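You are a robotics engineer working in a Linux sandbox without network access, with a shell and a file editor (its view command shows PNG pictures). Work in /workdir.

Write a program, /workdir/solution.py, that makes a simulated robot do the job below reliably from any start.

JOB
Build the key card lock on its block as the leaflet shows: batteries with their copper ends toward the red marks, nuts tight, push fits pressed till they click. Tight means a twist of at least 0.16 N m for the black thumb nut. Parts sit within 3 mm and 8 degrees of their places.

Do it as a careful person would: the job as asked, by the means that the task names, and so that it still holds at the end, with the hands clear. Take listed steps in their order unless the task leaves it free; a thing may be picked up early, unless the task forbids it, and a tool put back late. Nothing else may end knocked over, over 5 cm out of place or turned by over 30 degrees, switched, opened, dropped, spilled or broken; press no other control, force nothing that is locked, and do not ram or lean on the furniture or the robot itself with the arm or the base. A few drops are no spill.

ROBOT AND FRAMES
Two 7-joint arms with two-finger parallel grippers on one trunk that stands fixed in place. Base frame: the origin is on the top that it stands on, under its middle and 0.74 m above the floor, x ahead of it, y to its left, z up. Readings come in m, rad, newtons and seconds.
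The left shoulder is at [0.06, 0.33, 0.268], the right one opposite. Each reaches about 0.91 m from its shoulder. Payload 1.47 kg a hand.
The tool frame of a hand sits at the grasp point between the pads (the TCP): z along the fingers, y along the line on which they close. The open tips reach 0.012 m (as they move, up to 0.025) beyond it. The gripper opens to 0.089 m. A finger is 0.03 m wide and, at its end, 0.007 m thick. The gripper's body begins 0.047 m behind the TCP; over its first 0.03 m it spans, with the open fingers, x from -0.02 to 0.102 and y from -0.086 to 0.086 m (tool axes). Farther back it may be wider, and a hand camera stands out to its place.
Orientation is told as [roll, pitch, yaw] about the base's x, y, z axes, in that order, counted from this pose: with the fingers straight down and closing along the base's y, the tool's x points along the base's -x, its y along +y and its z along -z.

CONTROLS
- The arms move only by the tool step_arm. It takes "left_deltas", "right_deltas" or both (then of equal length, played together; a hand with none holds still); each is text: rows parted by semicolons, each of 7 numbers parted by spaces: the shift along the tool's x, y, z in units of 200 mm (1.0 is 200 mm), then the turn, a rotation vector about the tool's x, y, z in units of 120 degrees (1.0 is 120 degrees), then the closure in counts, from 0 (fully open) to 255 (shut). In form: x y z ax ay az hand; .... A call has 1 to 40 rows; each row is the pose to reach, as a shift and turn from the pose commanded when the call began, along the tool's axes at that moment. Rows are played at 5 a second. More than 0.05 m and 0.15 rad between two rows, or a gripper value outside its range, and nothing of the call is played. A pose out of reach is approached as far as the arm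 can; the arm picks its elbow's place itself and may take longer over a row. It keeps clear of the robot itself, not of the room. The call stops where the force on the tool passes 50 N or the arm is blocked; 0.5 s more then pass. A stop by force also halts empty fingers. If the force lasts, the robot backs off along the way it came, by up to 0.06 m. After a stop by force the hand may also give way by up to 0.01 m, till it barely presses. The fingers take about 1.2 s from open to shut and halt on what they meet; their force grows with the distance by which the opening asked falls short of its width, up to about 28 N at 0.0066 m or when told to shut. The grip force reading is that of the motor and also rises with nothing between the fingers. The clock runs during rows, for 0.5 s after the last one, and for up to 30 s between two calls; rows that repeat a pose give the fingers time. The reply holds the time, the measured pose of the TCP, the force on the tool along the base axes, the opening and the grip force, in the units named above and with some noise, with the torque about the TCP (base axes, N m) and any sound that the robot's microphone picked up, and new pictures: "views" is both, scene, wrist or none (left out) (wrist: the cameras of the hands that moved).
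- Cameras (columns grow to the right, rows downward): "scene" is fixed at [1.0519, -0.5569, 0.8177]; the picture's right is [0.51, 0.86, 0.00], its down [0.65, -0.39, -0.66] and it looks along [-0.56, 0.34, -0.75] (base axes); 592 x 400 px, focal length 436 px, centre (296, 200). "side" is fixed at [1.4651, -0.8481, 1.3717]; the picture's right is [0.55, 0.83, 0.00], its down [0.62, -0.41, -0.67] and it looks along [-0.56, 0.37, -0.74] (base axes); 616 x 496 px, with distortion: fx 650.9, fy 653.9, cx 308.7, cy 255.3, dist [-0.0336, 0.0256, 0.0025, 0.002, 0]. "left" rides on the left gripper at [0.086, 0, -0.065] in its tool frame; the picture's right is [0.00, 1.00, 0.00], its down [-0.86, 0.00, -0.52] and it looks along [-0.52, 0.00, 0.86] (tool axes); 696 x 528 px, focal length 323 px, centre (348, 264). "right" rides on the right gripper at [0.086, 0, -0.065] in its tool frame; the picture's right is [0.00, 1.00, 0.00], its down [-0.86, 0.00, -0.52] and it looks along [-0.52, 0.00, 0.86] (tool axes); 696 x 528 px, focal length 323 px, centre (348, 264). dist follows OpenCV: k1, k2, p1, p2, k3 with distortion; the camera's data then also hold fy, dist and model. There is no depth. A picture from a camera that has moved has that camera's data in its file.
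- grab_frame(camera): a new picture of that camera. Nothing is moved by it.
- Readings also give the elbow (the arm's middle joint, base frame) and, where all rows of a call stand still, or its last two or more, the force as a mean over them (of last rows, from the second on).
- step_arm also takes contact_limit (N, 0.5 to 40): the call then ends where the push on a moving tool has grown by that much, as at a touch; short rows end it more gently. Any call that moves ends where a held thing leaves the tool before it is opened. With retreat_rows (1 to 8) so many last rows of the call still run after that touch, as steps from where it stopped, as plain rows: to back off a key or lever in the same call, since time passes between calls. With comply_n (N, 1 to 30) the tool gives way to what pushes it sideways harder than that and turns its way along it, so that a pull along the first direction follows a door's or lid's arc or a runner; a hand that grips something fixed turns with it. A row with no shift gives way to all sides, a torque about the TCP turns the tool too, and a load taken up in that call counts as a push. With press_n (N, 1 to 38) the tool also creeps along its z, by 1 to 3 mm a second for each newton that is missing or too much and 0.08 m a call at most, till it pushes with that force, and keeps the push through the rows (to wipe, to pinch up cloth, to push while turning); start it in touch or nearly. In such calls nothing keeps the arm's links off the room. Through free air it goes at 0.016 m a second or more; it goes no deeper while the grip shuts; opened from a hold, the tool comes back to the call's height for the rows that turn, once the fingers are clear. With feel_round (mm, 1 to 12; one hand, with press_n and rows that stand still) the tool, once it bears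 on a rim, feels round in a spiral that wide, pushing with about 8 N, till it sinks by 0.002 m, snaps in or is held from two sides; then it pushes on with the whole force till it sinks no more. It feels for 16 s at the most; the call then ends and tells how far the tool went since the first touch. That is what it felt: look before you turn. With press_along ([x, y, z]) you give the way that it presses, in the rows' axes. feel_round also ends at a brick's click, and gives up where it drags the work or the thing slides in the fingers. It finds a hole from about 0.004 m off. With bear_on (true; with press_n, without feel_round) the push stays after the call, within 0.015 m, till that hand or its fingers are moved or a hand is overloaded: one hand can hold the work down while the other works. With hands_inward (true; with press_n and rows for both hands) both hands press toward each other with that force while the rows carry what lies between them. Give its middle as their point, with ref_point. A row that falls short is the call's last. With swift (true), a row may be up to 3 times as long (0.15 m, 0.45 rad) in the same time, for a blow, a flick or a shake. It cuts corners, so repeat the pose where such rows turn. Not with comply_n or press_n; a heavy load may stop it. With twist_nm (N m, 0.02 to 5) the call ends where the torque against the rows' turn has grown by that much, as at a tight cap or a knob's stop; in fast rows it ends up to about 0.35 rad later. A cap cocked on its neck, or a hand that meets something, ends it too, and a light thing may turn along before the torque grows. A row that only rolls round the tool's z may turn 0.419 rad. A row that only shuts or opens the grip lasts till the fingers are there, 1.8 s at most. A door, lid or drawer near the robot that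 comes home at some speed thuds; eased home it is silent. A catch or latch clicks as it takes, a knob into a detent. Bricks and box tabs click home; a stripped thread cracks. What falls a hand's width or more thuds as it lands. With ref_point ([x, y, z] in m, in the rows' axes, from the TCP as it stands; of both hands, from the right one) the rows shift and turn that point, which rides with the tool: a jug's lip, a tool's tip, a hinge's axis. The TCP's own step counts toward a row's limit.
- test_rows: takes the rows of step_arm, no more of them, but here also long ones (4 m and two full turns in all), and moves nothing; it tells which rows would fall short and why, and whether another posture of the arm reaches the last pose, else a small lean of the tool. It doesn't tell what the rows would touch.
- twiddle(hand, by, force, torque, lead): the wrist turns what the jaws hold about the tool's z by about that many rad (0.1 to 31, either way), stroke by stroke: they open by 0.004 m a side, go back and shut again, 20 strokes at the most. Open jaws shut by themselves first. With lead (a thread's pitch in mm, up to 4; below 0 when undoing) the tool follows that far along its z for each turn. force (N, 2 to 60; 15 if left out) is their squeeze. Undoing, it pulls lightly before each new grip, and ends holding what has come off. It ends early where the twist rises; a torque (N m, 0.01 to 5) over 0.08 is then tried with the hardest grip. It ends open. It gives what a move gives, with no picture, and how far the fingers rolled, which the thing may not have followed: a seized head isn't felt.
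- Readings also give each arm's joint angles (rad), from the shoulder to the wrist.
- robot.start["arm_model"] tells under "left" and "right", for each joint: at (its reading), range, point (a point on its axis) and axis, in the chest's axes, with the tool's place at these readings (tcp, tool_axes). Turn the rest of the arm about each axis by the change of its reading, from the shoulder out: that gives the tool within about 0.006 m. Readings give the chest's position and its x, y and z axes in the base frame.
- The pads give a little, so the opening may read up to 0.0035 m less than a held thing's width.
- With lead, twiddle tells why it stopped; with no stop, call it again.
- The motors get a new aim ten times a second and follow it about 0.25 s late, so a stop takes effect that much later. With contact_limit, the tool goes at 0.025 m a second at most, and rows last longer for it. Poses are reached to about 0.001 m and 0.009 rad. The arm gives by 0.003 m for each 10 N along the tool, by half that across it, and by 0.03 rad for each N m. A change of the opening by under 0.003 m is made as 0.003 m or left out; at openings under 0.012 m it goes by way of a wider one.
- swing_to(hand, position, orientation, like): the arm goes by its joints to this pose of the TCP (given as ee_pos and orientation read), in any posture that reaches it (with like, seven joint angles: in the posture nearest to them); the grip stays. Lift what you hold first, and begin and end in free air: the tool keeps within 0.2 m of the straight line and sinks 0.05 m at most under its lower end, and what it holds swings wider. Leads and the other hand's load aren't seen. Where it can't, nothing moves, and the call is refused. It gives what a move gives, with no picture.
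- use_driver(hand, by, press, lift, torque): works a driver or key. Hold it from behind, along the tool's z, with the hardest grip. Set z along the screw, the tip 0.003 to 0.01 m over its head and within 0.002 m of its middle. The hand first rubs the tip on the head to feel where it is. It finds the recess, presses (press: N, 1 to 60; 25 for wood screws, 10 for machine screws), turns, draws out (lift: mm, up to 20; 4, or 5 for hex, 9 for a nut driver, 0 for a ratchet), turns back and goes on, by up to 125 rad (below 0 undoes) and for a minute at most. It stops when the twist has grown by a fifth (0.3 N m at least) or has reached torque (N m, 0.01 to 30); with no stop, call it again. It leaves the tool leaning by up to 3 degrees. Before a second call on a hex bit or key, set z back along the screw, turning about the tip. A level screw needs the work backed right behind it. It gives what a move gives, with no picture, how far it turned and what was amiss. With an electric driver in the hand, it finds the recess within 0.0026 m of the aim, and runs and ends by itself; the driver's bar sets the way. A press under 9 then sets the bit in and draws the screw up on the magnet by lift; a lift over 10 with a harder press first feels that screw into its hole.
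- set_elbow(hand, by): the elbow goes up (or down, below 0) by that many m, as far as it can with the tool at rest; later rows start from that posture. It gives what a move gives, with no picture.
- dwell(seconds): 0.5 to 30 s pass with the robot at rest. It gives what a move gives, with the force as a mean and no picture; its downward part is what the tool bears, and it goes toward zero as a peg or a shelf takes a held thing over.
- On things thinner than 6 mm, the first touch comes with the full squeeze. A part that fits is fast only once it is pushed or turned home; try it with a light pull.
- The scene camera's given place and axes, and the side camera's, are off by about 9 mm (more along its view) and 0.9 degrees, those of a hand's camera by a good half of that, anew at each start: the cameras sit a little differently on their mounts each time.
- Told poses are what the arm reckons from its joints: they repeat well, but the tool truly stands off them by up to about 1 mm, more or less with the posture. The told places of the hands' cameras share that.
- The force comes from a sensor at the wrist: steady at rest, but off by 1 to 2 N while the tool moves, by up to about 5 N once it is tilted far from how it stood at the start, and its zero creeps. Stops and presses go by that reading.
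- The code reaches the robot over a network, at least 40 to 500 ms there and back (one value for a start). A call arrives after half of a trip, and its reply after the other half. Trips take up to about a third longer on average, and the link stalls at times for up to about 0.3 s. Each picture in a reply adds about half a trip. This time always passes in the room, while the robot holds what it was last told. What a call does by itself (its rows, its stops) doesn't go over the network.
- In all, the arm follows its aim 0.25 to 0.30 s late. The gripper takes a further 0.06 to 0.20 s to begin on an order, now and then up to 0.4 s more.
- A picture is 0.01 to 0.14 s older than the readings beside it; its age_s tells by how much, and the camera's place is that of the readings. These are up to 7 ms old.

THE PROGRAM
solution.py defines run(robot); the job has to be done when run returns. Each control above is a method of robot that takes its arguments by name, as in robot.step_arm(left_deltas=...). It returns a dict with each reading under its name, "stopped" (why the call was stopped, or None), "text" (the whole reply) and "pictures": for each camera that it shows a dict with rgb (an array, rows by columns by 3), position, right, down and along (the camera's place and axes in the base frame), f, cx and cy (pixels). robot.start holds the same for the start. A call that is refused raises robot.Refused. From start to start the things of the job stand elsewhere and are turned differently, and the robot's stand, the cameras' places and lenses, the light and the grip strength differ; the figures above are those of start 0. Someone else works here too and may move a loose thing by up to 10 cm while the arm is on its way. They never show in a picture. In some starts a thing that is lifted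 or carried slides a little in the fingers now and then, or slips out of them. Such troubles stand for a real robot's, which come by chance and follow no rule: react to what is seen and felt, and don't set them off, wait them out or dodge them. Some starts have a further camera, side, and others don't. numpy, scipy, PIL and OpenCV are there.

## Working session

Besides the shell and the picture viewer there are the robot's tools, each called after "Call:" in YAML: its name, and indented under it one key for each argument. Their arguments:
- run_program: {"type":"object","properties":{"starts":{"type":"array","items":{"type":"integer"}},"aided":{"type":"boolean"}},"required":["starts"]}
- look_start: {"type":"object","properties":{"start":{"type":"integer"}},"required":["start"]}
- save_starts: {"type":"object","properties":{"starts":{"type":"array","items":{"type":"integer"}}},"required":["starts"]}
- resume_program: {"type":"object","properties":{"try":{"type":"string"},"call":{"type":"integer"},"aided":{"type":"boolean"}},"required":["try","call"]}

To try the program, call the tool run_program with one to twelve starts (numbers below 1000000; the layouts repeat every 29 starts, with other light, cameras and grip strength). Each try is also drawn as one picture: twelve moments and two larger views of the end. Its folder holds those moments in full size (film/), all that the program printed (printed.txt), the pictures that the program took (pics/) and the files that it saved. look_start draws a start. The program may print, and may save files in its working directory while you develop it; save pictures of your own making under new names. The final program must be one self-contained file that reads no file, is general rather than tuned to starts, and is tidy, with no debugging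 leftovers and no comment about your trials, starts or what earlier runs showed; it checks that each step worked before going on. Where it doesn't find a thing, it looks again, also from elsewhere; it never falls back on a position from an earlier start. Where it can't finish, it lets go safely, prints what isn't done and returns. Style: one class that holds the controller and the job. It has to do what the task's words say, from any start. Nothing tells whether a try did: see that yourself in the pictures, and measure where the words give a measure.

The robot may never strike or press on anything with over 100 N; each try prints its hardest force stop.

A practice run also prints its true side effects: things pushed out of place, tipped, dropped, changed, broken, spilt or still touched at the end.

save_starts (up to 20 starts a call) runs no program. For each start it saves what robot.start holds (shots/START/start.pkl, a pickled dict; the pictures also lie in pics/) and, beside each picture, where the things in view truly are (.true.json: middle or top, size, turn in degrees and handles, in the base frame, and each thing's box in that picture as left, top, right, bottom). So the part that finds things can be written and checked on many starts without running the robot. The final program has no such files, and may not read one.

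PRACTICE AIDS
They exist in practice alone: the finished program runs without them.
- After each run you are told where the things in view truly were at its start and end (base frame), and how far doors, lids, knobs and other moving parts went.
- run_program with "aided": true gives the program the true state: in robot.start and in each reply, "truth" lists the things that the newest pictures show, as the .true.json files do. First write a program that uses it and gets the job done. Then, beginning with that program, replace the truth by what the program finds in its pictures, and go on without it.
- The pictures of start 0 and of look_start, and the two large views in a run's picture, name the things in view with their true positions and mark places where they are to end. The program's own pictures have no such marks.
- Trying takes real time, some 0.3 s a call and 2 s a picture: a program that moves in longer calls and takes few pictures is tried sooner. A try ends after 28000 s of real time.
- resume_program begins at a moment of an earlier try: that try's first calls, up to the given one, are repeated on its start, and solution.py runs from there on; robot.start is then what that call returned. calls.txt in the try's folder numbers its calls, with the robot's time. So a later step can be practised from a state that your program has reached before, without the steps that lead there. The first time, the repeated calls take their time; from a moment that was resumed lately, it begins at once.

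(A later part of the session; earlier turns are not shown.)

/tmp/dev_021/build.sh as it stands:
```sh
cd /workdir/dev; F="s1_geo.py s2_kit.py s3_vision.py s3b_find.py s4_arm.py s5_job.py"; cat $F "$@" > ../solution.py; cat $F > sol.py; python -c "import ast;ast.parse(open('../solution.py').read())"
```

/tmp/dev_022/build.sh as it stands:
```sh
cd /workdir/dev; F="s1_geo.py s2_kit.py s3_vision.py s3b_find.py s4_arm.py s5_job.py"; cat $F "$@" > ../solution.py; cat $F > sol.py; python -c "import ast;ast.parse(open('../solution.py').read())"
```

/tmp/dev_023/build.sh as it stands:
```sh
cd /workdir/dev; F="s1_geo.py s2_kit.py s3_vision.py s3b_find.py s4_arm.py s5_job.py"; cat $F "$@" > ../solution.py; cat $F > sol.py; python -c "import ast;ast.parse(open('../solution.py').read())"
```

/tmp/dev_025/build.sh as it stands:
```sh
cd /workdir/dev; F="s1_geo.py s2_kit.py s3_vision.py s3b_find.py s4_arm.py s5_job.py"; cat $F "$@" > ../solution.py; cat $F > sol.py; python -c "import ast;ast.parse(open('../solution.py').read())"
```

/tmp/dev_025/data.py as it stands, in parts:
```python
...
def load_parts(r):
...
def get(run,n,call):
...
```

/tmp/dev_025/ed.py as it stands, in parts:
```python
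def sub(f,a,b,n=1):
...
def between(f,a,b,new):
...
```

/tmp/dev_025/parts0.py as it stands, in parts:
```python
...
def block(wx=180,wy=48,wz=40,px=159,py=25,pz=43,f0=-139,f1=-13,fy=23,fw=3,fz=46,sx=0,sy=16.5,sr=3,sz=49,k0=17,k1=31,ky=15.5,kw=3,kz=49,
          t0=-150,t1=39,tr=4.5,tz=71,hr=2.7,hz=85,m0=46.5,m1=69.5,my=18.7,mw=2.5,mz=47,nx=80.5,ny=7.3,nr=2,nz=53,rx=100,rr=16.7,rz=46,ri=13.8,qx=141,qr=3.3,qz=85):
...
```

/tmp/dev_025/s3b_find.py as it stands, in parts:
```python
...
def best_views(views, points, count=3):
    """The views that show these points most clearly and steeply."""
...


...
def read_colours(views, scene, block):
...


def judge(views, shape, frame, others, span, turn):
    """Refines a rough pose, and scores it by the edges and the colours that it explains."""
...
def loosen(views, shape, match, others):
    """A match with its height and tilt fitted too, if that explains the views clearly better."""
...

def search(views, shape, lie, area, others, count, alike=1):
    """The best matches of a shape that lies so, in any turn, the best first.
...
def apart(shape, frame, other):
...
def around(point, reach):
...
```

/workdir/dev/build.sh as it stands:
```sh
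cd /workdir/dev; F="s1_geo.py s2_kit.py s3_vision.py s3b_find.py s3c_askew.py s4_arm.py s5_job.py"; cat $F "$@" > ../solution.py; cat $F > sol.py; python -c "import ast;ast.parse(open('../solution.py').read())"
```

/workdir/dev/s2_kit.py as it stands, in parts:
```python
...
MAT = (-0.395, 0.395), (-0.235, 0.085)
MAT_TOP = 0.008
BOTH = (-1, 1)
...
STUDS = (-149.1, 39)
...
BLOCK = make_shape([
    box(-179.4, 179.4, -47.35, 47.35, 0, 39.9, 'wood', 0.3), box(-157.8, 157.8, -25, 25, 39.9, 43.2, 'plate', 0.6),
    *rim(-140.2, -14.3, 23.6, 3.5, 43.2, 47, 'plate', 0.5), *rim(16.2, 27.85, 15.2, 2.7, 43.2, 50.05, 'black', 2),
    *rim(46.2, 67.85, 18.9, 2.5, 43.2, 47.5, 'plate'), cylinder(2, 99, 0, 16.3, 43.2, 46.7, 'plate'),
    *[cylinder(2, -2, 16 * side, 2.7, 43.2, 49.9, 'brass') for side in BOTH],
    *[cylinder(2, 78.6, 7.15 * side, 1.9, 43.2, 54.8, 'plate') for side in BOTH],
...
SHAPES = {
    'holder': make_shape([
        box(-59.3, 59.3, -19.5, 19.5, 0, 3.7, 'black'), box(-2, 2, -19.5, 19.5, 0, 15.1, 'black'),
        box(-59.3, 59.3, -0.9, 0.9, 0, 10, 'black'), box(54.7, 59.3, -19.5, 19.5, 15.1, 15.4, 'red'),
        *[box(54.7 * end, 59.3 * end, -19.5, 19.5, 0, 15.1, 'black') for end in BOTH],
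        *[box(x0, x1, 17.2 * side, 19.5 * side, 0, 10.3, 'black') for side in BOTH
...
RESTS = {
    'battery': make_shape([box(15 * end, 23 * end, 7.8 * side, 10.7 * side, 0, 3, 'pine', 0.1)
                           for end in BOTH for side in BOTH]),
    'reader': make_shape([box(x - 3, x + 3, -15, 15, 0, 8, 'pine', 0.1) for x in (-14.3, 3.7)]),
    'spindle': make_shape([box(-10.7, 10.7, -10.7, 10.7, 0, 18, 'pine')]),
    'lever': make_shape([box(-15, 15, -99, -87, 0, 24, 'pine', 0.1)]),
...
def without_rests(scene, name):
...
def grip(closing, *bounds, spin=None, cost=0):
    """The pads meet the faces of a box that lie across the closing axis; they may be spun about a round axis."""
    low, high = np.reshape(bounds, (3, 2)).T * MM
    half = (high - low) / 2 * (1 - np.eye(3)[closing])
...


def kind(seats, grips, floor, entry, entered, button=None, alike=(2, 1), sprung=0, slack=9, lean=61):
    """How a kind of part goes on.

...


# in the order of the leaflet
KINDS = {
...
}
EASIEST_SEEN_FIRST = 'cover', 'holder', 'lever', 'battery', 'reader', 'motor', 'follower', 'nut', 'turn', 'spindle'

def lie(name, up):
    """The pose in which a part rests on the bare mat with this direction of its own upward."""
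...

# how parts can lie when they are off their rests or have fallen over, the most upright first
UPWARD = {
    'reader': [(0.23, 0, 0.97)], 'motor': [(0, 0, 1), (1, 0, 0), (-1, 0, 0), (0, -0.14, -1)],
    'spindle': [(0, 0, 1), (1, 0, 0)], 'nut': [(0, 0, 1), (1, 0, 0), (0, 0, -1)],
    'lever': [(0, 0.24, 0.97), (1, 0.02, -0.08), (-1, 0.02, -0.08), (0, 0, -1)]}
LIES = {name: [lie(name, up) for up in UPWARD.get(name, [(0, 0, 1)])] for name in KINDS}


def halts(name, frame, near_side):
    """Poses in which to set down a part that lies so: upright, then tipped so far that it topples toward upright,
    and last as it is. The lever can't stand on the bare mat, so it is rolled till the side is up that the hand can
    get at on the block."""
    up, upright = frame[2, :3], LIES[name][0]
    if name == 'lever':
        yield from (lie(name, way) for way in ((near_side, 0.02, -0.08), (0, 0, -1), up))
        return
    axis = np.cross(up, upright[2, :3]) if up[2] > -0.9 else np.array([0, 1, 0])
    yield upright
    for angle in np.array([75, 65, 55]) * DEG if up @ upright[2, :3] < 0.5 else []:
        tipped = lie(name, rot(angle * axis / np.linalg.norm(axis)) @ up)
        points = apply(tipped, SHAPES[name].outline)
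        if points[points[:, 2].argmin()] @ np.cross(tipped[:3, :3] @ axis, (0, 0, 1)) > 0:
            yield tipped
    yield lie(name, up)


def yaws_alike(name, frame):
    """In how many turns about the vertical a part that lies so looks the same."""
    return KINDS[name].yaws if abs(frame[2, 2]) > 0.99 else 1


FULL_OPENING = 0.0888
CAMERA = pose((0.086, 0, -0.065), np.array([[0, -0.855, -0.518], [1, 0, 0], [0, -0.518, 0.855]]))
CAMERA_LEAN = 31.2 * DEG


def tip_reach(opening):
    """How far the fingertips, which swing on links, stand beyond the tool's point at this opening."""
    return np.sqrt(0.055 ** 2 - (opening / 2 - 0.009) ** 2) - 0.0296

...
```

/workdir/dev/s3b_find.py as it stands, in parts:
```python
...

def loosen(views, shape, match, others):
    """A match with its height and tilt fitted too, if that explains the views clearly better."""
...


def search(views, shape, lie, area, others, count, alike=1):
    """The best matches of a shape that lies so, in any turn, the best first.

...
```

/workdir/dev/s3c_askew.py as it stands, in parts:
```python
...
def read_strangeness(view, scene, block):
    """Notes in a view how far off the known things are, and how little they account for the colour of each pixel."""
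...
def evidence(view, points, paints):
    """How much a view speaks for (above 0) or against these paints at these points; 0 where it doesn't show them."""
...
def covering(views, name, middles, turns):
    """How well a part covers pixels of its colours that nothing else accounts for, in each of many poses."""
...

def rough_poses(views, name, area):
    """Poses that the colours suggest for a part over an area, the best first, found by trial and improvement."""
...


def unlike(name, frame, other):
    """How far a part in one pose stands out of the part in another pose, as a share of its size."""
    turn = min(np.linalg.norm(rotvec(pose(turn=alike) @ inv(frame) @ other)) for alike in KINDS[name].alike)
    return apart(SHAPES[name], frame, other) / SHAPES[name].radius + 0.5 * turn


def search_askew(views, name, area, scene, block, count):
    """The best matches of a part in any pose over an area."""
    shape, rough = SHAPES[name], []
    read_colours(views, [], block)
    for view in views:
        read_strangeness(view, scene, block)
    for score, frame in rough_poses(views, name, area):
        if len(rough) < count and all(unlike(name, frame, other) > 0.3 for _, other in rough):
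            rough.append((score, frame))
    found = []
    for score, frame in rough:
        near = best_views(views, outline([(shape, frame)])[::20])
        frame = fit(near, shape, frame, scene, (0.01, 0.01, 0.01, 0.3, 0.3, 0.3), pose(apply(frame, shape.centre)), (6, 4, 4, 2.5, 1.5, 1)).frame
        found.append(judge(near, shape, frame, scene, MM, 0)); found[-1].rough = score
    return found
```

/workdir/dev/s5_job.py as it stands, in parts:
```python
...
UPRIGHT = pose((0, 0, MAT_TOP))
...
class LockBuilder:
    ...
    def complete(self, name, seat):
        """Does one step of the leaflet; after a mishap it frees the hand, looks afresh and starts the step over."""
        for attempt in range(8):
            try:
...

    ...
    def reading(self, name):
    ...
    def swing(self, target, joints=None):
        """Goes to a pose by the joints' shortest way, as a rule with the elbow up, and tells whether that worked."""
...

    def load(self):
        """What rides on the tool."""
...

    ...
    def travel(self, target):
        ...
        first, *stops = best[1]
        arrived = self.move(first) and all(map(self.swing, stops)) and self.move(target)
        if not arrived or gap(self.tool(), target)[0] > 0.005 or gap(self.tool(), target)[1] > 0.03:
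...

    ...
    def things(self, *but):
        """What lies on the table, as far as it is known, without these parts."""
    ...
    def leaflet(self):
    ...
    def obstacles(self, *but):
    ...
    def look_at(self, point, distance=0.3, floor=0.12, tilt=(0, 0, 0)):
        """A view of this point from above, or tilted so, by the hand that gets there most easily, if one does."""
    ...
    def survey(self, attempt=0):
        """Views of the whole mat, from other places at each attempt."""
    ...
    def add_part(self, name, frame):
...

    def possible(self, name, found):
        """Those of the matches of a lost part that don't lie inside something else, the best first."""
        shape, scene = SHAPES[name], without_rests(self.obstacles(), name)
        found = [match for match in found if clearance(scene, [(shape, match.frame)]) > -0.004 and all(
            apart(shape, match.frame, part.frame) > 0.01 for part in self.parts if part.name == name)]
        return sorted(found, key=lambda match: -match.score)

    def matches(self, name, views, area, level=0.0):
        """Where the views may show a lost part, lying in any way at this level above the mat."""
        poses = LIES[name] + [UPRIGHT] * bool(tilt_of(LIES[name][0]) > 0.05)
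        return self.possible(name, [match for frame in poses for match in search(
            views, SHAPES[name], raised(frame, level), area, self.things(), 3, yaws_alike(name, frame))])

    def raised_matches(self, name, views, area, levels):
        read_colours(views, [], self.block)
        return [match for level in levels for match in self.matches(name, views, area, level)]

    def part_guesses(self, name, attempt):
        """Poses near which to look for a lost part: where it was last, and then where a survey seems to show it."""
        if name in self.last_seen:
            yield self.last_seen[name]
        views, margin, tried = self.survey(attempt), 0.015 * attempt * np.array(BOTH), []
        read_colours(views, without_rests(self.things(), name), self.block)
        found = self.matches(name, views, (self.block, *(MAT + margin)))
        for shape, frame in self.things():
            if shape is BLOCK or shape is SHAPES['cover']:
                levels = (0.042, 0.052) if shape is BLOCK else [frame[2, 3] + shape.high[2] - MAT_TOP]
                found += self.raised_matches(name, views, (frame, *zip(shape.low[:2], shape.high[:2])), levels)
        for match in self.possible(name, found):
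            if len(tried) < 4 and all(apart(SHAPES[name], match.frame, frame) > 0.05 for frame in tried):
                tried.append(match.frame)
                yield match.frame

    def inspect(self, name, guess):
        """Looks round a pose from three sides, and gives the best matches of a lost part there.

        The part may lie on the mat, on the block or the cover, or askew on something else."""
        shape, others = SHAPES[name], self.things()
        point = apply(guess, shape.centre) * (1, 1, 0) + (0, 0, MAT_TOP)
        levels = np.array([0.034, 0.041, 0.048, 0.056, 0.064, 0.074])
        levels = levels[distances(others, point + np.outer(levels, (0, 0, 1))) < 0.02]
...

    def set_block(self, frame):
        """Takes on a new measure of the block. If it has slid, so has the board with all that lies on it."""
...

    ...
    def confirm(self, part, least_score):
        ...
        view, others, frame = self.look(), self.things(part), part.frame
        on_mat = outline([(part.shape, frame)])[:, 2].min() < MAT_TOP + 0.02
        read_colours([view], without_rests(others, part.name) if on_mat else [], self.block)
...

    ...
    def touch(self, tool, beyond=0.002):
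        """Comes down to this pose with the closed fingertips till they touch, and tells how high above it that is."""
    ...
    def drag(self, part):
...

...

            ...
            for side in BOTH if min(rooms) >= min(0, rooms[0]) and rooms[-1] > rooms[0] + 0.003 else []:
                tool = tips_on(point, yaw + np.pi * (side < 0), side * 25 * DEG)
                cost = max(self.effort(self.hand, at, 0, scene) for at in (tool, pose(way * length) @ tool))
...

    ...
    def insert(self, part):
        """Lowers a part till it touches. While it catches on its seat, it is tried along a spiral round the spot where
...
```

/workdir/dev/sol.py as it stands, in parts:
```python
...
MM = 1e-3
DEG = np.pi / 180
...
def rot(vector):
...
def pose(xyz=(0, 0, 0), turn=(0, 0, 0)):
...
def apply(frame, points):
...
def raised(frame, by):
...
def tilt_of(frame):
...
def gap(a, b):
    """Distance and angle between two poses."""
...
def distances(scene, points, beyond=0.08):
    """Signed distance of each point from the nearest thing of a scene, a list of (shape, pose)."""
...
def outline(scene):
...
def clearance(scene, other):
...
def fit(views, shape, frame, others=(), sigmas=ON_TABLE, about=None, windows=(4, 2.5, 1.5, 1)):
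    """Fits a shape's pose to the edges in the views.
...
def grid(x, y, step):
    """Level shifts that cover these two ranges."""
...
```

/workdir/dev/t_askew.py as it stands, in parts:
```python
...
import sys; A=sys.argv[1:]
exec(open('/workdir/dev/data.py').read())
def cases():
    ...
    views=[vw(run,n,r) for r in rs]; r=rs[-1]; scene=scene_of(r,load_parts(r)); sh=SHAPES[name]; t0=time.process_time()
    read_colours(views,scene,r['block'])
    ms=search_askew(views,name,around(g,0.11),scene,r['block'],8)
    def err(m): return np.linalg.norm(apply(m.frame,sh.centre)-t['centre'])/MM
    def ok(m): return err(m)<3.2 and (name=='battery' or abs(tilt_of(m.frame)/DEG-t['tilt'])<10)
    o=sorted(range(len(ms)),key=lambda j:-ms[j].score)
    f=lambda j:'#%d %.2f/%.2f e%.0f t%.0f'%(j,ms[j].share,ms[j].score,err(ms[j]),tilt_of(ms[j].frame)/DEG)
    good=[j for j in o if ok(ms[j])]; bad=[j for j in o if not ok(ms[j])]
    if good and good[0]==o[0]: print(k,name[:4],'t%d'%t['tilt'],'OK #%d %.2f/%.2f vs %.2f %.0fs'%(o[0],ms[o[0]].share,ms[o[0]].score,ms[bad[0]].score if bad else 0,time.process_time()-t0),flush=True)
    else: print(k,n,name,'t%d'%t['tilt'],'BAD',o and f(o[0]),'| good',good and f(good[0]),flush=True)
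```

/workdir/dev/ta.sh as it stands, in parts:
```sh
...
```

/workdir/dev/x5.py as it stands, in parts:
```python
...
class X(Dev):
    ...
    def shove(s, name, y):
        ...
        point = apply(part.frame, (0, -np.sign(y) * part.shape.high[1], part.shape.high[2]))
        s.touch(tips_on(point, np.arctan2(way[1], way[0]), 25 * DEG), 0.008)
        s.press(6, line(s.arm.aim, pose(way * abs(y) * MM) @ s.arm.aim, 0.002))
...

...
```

```bash
cd /workdir; cat > /tmp/e.py <<'EOF'
import sys; sys.path.insert(0,'/workdir/dev')
from ed import *
J='s5_job.py'; K='s2_kit.py'; F='s3b_find.py'; A='s3c_askew.py'
s=open('/workdir/dev/'+F).read(); i=s.index('def loosen('); j=s.index('def search('); open('/workdir/dev/'+F,'w').write(s[:i]+s[j:])
s=open('/workdir/dev/'+A).read(); i=s.index('def rough_poses(')
open('/workdir/dev/'+A,'w').write(s[:i]+'''def unlike(name, frame, other):
    """How different two poses of a part are, as a share of its size."""
    turn = min(gap(frame @ pose(turn=alike), other)[1] for alike in KINDS[name].alike)
    return apart(SHAPES[name], frame, other) / SHAPES[name].radius + 0.5 * turn


def rough_poses(views, name, area, most):
    """The poses that its colours suggest for a part over an area, found by trial and improvement from many seeds."""
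    shape, rng, spots, count = SHAPES[name], np.random.default_rng(0), [], 400
    for height in np.arange(0.004, 0.11, 0.004):
        layer = apply(area[0], grid(*area[1:], 0.004)) * (1, 1, 0) + (0, 0, MAT_TOP + height)
        spots += list(layer[sum(evidence(view, layer[:, None], np.unique(shape.paint)).max(1) for view in views) > 0.4])
    if not spots:
        return []
    _, cell, crowd = np.unique(np.floor(np.array(spots) / shape.radius), axis=0, return_inverse=True, return_counts=True)
    chance = crowd[cell.ravel()] ** -0.5
    middles, turns = rng.choice(spots, count, p=chance / chance.sum()), np.tile(np.eye(3), (count, 1, 1))
    scores, found = np.full(count, -np.inf), []
    for angle in np.r_[[3] * 30, np.geomspace(0.6, 0.03, 150)]:
        shifts, twists = rng.normal(size=(2, count, 3)) * rng.random((2, count, 1))
        moved = middles + shifts * min(angle, 0.3) * 0.4 * shape.radius
        turned = Rotation.from_rotvec(twists * angle).as_matrix() @ turns
        score = covering(views, name, moved, turned)
        better = score > scores
        middles[better], turns[better], scores[better] = moved[better], turned[better], score[better]
    for k in np.argsort(-scores):
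        frame = pose(middles[k], turns[k]) @ pose(-shape.centre)
        if scores[k] > 0 and len(found) < most and all(unlike(name, frame, other) > 0.3 for other in found):
            found.append(frame)
    return found


def refined(views, name, frame, others):
    """Two matches from a rough pose: the part askew, which has to show more clearly, and lying level on something."""
    shape = SHAPES[name]
    views = best_views(views, outline([(shape, frame)])[::20])

    def fitted(start, rise, tilt):
        return fit(views, shape, start, others, (0.01, 0.01, rise, tilt, tilt, 0.3), pose(apply(start, shape.centre)),
                   (6, 4, 4, 2.5, 1.5, 1)).frame

    askew = judge(views, shape, fitted(frame, 0.01, 0.3), others, MM, 0)
    askew.score -= 0.1 + 50 * max(0.0, -ground_gap(shape, askew.frame) - MM)
    level = settled(name, askew.frame)
    height = ground_gap(shape, level)
    return askew, judge(views, shape, raised(level, -height) if height < 0.006 else fitted(level, 0.01, 0), others, 3 * MM, 0.1)


def merit(match):
    return min(match.score, 1.7 * match.share + 0.2 * (match.score - 1))


''')
between(K,"# how parts can lie","def yaws_alike",'''# how parts can lie when they are off their rests or have fallen over, the most upright first
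UPWARD = {
    'holder': [(0, 0, 1), (0, 1, 0), (0, -1, 0)], 'reader': [(0.23, 0, 0.97), (0.97, 0, -0.25), (0, 0, -1)],
    'motor': [(0, 0, 1), (1, 0, 0), (-1, 0, 0), (0, -0.14, -1)], 'follower': [(0, 0, 1), (-1, 0, 0), (0, 0, -1)],
    'spindle': [(0, 0, 1), (1, 0, 0)], 'nut': [(0, 0, 1), (1, 0, 0), (0, 0, -1)], 'turn': [(0, 0, 1), (0, 0.82, -0.58)],
    'lever': [(0, 0.24, 0.97), (1, 0.02, 0), (-1, 0.02, 0), (0, 0, -1)]}
LIES = {name: [lie(name, up) for up in UPWARD.get(name, [(0, 0, 1)])] for name in KINDS}


def ground_gap(shape, frame):
    return apply(frame, shape.outline)[:, 2].min() - MAT_TOP


def settled(name, frame):
    """A part's pose, turned about its middle into the nearest of the ways in which it can lie."""
    ups = [frame[:3, :3] @ alike @ rest[2, :3] for rest in LIES[name] for alike in KINDS[name].alike]
    turn = Rotation.align_vectors([(0, 0, 1)], [max(ups, key=lambda up: up[2])])[0].as_matrix()
    middle = apply(frame, SHAPES[name].centre)
    return pose(middle, turn) @ pose(-middle) @ frame


def halts(name, frame, near_side):
    """Poses in which to set down a part that lies so, the most helpful first: upright, tipped so far that it topples
    upright, in any other way nearer to upright, and as it is.

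    The lever can't stand on the bare mat, so it is rolled till that side is up which the hand can get at on the block."""
    up, (upright, *others) = frame[2, :3], LIES[name]
    if name == 'lever':
        return [lie(name, way) for way in ((near_side, 0.02, 0), (0, 0, -1), up)]
    axis, tipped = np.cross(upright[2, :3], up), []
    for angle in np.array([15, 25, 35, 45]) * DEG if abs(up @ upright[2, :3]) < 0.75 else []:
        frame = lie(name, rot(angle * axis / np.linalg.norm(axis)) @ upright[2, :3])
        points = apply(frame, SHAPES[name].outline)
        if points[points[:, 2].argmin()] @ np.cross(frame[:3, :3] @ axis, (0, 0, 1)) < -MM:
            tipped.append(frame)
    return [upright, *tipped, *(rest for rest in others if rest[2, 2] > up[2] - 0.3), lie(name, up)]


''')
between(K,"# in the order of the leaflet","EASIEST_SEEN",'''# In the order of the leaflet. The grips that cost extra are for a part that has fallen over or lies hemmed in.
KINDS = {
    'holder': kind([(-77, 0, 43.2)], 5, 4, 2.4, button=(0, 0, 15.1), grips=[
        grip(1, -12, 12, -19.6, 19.6, 7, 15), grip(0, -2, 2, -12, 12, 12, 15, cost=7),
        grip(2, -2, 2, -17, 17, 0, 15.1, cost=5), *(grip(1, 44 * end, 58 * end, -19.6, 19.6, 7, 15, cost=5) for end in BOTH)]),
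    'battery': kind([(-77 + x, y, 47) for y in (-9.05, 9.05) for x in (-28.4, 28.4)], -3, 12, 8.5, button=(0, 0, 13.6),
                    alike=(0, 24), sprung=7.5, slack=5, grips=[
        grip(1, -7, 7, -6.9, 6.9, 7, 7, spin=0), grip(0, -24.8, 24.8, -1.5, 1.5, 5.5, 8.5, cost=5)]),
    'reader': kind([(11, 0, 42)], 3.8, 8, 6.7, button=(0, 0, 20.6), grips=[
        grip(1, 4, 18, -20.9, 20.9, 7, 9.8), grip(1, -14, 4, -10.85, 10.85, 14, 20, cost=5),
        grip(0, -14.9, 4.6, -10, 10, 14, 20, cost=5), grip(1, -18, -4, -20.9, 20.9, 8, 10, cost=5)]),
    'motor': kind([(57, 0, 43.2)], 6, 5, 1.9, button=(0, -9, 17.5), grips=[
        grip(1, -7, 7, -16, 16, 9, 15), grip(1, -7, 7, -16, 16, 0, 8, cost=5), grip(0, -7.95, 7.95, -15, -3, 2, 16, cost=5)]),
    'follower': kind([(99, 0, 43.2)], 4.5, 7, 1, grips=[
        grip(1, 0, 0, -12.9, 12.9, 6, 13), grip(1, 0, 0, -12.9, 12.9, 1, 12, spin=2, cost=5),
        grip(2, -10, 10, -10, 10, 0, 13, cost=5)]),
    'spindle': kind([(99, 0, 43.2)], 15, 14, 4, alike=(2, 4), lean=91, grips=[
        *(grip(axis, -4, 4, -4, 4, z, z + 18, cost=cost) for axis in (0, 1) for z, cost in ((32, 0), (0, 5))),
        grip(2, -3, 3, -3, 3, 0, 50.5, cost=7)]),
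    'cover': kind([(0, 0, 40)], 8, 55, 1.2, grips=[grip(1, -12, 12, -29, 29, 14, 32), grip(2, -12, 12, -29, 29, 0, 34, cost=5)]),
    'nut': kind([(x, 0, 74) for x in STUDS], 3.5, 11, 6.5, alike=(2, 12), lean=1, grips=[
        grip(1, 0, 0, -10.9, 10.9, 5, 11.5, spin=2), grip(1, 0, 0, -10.9, 10.9, 0, 6, spin=2, cost=5),
        grip(2, -8, 8, -8, 8, 0, 13.7, cost=5)]),
    'turn': kind([(138, 0, 74.5)], 10.5, 9, 5, button=(0, 0, 22.5), alike=(2, 2), grips=[
        grip(1, -12, 12, -4, 4, 13, 23), grip(0, -12.8, 12.8, -2, 2, 3, 20, cost=5)]),
    'lever': kind([(99, 0, 74.5)], 6, 20, 8, button=(0, 0, 42.3), lean=91, grips=[
        grip(0, -8.8, 8.8, -41, -17, 33, 33, spin=1), grip(0, -8.8, 8.8, -72, -48, 33, 33, spin=1, cost=3),
        grip(1, 0, 0, -11.9, 11.9, 2, 14, cost=3)]),
}
''')
sub(K,"def kind(seats, grips, floor, entry, entered, button","def kind(seats, floor, entry, entered, grips, button")
sub(K,"low, high = np.reshape(bounds, (3, 2)).T * MM","low, high = np.sort(np.reshape(bounds, (3, 2))).T * MM")
between(J,"    def possible(","    def set_block(",'''    def possible(self, name, found):
        """Those of the matches of a lost part that don't lie inside something else, the best first."""
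        shape, scene = SHAPES[name], without_rests(self.obstacles(), name)
        found = [match for match in found if clearance(scene, [(shape, match.frame)]) > -0.004 and all(
            apart(shape, match.frame, part.frame) > 0.01 for part in self.parts if part.name == name)]
        return sorted(found, key=merit, reverse=True)

    def matches(self, name, views, area, raised_areas):
        """Where the views may show a lost part: on the mat, level on one of the raised areas, or askew."""
        others, poses = self.things(), LIES[name] + [UPRIGHT] * bool(tilt_of(LIES[name][0]) > 0.05)
        if not views:
            return []
        read_colours(views, without_rests(others, name), self.block)
        found = [match for frame in poses
                 for match in search(views, SHAPES[name], frame, area, others, 3, yaws_alike(name, frame))]
        read_colours(views, [], self.block)
        for top, level in raised_areas:
            found += search(views, SHAPES[name], raised(poses[0], level), top, others, 2, yaws_alike(name, poses[0]))
        for view in views:
            read_strangeness(view, others, self.block)
        for frame in [match.frame for match in self.possible(name, found)[:3]] + rough_poses(views, name, area, 8):
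            found += refined(views, name, frame, others)
        for match in found:
            match.score -= 0.01 * tilt_of(match.frame) * (name != 'battery')
        return self.possible(name, found)

    def part_guesses(self, name, attempt):
        """Poses near which to look for a lost part: where it was last, and then where a survey seems to show it."""
        if name in self.last_seen:
            yield self.last_seen[name]
        tops = [((frame, *zip(shape.low[:2], shape.high[:2])), level) for shape, frame in self.things()
                if shape is BLOCK or shape is SHAPES['cover']
                for level in ((0.042, 0.052) if shape is BLOCK else [frame[2, 3] + shape.high[2] - MAT_TOP])]
        area, tried = (self.block, *(MAT + 0.01 * max(0, attempt - 2) * np.array(BOTH))), []
        for match in self.matches(name, self.survey(attempt), area, tops):
            if len(tried) < 4 and all(apart(SHAPES[name], match.frame, frame) > 0.05 for frame in tried):
                tried.append(match.frame)
                yield match.frame

    def inspect(self, name, guess):
        """Looks round a pose from three sides, and gives the best matches of a lost part there."""
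        point = apply(guess, SHAPES[name].centre) * (1, 1, 0) + (0, 0, MAT_TOP)
        levels = np.array([0.034, 0.041, 0.048, 0.056, 0.064, 0.074])
        levels = levels[distances(self.things(), point + np.outer(levels, (0, 0, 1))) < 0.02]
        views = [view for angle in (0, 2.1, 4.2) for view in self.look_at(
            point + (0, 0, 0.05 * bool(len(levels))), 0.21, 0.135, 0.5 * np.array([np.cos(angle), np.sin(angle), 0]))]
        return self.matches(name, views, around(point, 0.11), [(around(point, 0.035), level) for level in levels])[:3]

    def find_again(self, name, attempt):
        """Looks for a lost part; the longer that takes, the poorer a match will do."""
        found = []
        for count, guess in enumerate(self.part_guesses(name, attempt)):
            found = self.possible(name, found + self.inspect(name, guess))
            if found and merit(found[0]) > 1.05 - 0.05 * count - 0.02 * attempt:
                return self.add_part(name, found[0].frame)

''')
sub(J,"all(map(self.swing, stops))","all(map(self.cross, stops))")
sub(J,"    def load(self):",'''    def cross(self, stop):
        """Swings to a stop, in short stages if the robot finds no way there in one."""
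        stages = np.linspace(self.reading('joint angles'), posture(self.arm, stop), 6)[1:]
        return self.swing(stop) or not self.reply['stopped'] and all(
            self.swing(forward(self.arm, joints)[0], joints) for joints in stages)

    def load(self):''')
sub(J,"for attempt in range(8):","for attempt in range(10):")
sub(J,"on_mat = outline([(part.shape, frame)])[:, 2].min() < MAT_TOP + 0.02","on_mat = ground_gap(part.shape, frame) < 0.02")
sub(J,"tool = tips_on(point, yaw + np.pi * (side < 0), side * 25 * DEG)","tool = tips_on(point - 0.003 * way - (0, 0, MM), yaw + np.pi * (side > 0), side * 20 * DEG)")
sub('x5.py',"s.touch(tips_on(point, np.arctan2(way[1], way[0]), 25 * DEG), 0.008)","s.touch(tips_on(point - 0.003 * way - (0, 0, MM), np.arctan2(way[1], way[0]) + np.pi, 20 * DEG), 0.008)")
s=open('/workdir/dev/t_askew.py').read()
s=s.replace("""    read_colours(views,scene,r['block'])
    ms=search_askew(views,name,around(g,0.11),scene,r['block'],8)
""","""    d=LockBuilder.__new__(LockBuilder); d.block,d.parts,d.rests,d.arms=r['block'],load_parts(r),[(RESTS[a],f) for a,f in r['rests']],{}
    it=iter(views); d.look_at=lambda *a:[next(it)]; keep=d.matches; ms=[]
    d.matches=lambda *a:ms.extend(keep(*a)) or ms
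    d.inspect(name,pose(g-sh.centre))
""").replace("o=sorted(range(len(ms)),key=lambda j:-ms[j].score)","o=list(range(len(ms)))").replace("'OK #%d %.2f/%.2f vs %.2f %.0fs'%(o[0],ms[o[0]].share,ms[o[0]].score,ms[bad[0]].score if bad else 0,time.process_time()-t0)","'OK %.2f>%.2f'%(merit(ms[0]),merit(ms[bad[0]]) if bad else 0)")
open('/workdir/dev/t_askew.py','w').write(s)
EOF
python3 /tmp/e.py; sed -n 4,8p dev/ed.py; grep -c "def yaws_alike\|EASIEST_SEEN_FIRST =" dev/s2_kit.py; timeout 575 sh dev/ta.sh
```

```text
def between(f,a,b,new):
    f='/workdir/dev/'+f
    s=open(f).read(); i=s.index(a); j=s.index(b,i+1) if b else len(s); open(f,'w').write(s[:i]+new+s[j:])
2
0 read t13 1.05>.67;1 spin t90 .89>.68;2 spin t90 .78>.59;4 hold t0 1.44>.77;5 moto t0 1.38>1.05;6 leve t90 1.10>.97;7 moto t0 1.39>.99;8 nut t0 1.49>1.43;10 batt t165 1.49>.90;11 turn t0 1.48>.87;12 batt t2 1.63>1.44;14 foll t13 1.23>1.10;15 leve t90 1.28>1.11;16 hold t5 1.34>.58;17 batt t89 1.46>.98;18 batt t105 1.24>.74;19 read t0 1.00>.75;20 foll t0 1.47>1.18;21 spin t124 1.23>1.19;22 turn t0 1.39>1.11;23 leve t90 1.19>1.01;24 spin t0 1.34>1.27;25 cove t0 1.43>1.17;26 cove t0 1.46>1.34;27 leve t180 1.25>.95;28 leve t180 1.17>.90;29 spin t0 1.47>1.35;30 cove t180 .99>.83;31 leve t14 1.07>.86;32 foll t180 1.54>1.27;33 foll t180 1.57>1.27;34 spin t0 1.17>1.07;35 cove t0 1.55>1.31;36 hold t0 1.42>.90;37 batt t14 1.64>1.11;38 batt t143 1.59>.93;39 read t105 1.13>.63;40 hold t0 1.25>.32;41 read t0 .98>.89;43 spin t90 1.20>.56;44 spin t90 1.11>.32;45 cove t0 1.34>.74;46 turn t0 1.37>.78;47 leve t90 1.40>.98;48 leve t90 1.21>1.08;49 hold t90 1.08>.44;50 batt t15 1.59>1.01;51 foll t180 1.19>1.17;52 spin t80 .72>.69;53 nut t0 1.69>1.60;
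3 83 reader t0 BAD #0 0.64/0.94 e5 t180 | good []
9 90 turn t0 BAD [] | good []
13 110 nut t0 BAD #0 0.84/1.59 e1 t180 | good #7 0.84/1.61 e0 t0
42 128 cover t20 BAD #0 0.15/0.43 e22 t0 | good []
54 132 lever t92 BAD [] | good []
```

```bash
cd /workdir && wc -l dev/*.py && cat dev/build.sh
```

```text
    88 dev/base0.py
    12 dev/blk.py
     9 dev/crop.py
   115 dev/data.py
     6 dev/ed.py
    17 dev/fin.py
    12 dev/fitall.py
    60 dev/fitlib.py
    32 dev/fitparts.py
   232 dev/geo.py
    15 dev/ins.py
    13 dev/mos.py
    21 dev/mv.py
    40 dev/parts0.py
   221 dev/s1_geo.py
   201 dev/s2_kit.py
   213 dev/s3_vision.py
   163 dev/s3b_find.py
   106 dev/s3c_askew.py
   149 dev/s4_arm.py
   767 dev/s5_job.py
    11 dev/sheet.py
  1820 dev/sol.py
    20 dev/t5.py
    27 dev/t_askew.py
    45 dev/t_block.py
    18 dev/t_confirm.py
    20 dev/t_loose.py
    37 dev/t_lying.py
    24 dev/t_plan.py
    34 dev/t_travel.py
    12 dev/tests_027.py
     8 dev/tr.py
    62 dev/x3.py
    57 dev/x4.py
    59 dev/x5.py
   204 dev/xdev.py
  4950 total
cd /workdir/dev; F="s1_geo.py s2_kit.py s3_vision.py s3b_find.py s3c_askew.py s4_arm.py s5_job.py"; cat $F "$@" > ../solution.py; cat $F > sol.py; python -c "import ast;ast.parse(open('../solution.py').read())"
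```

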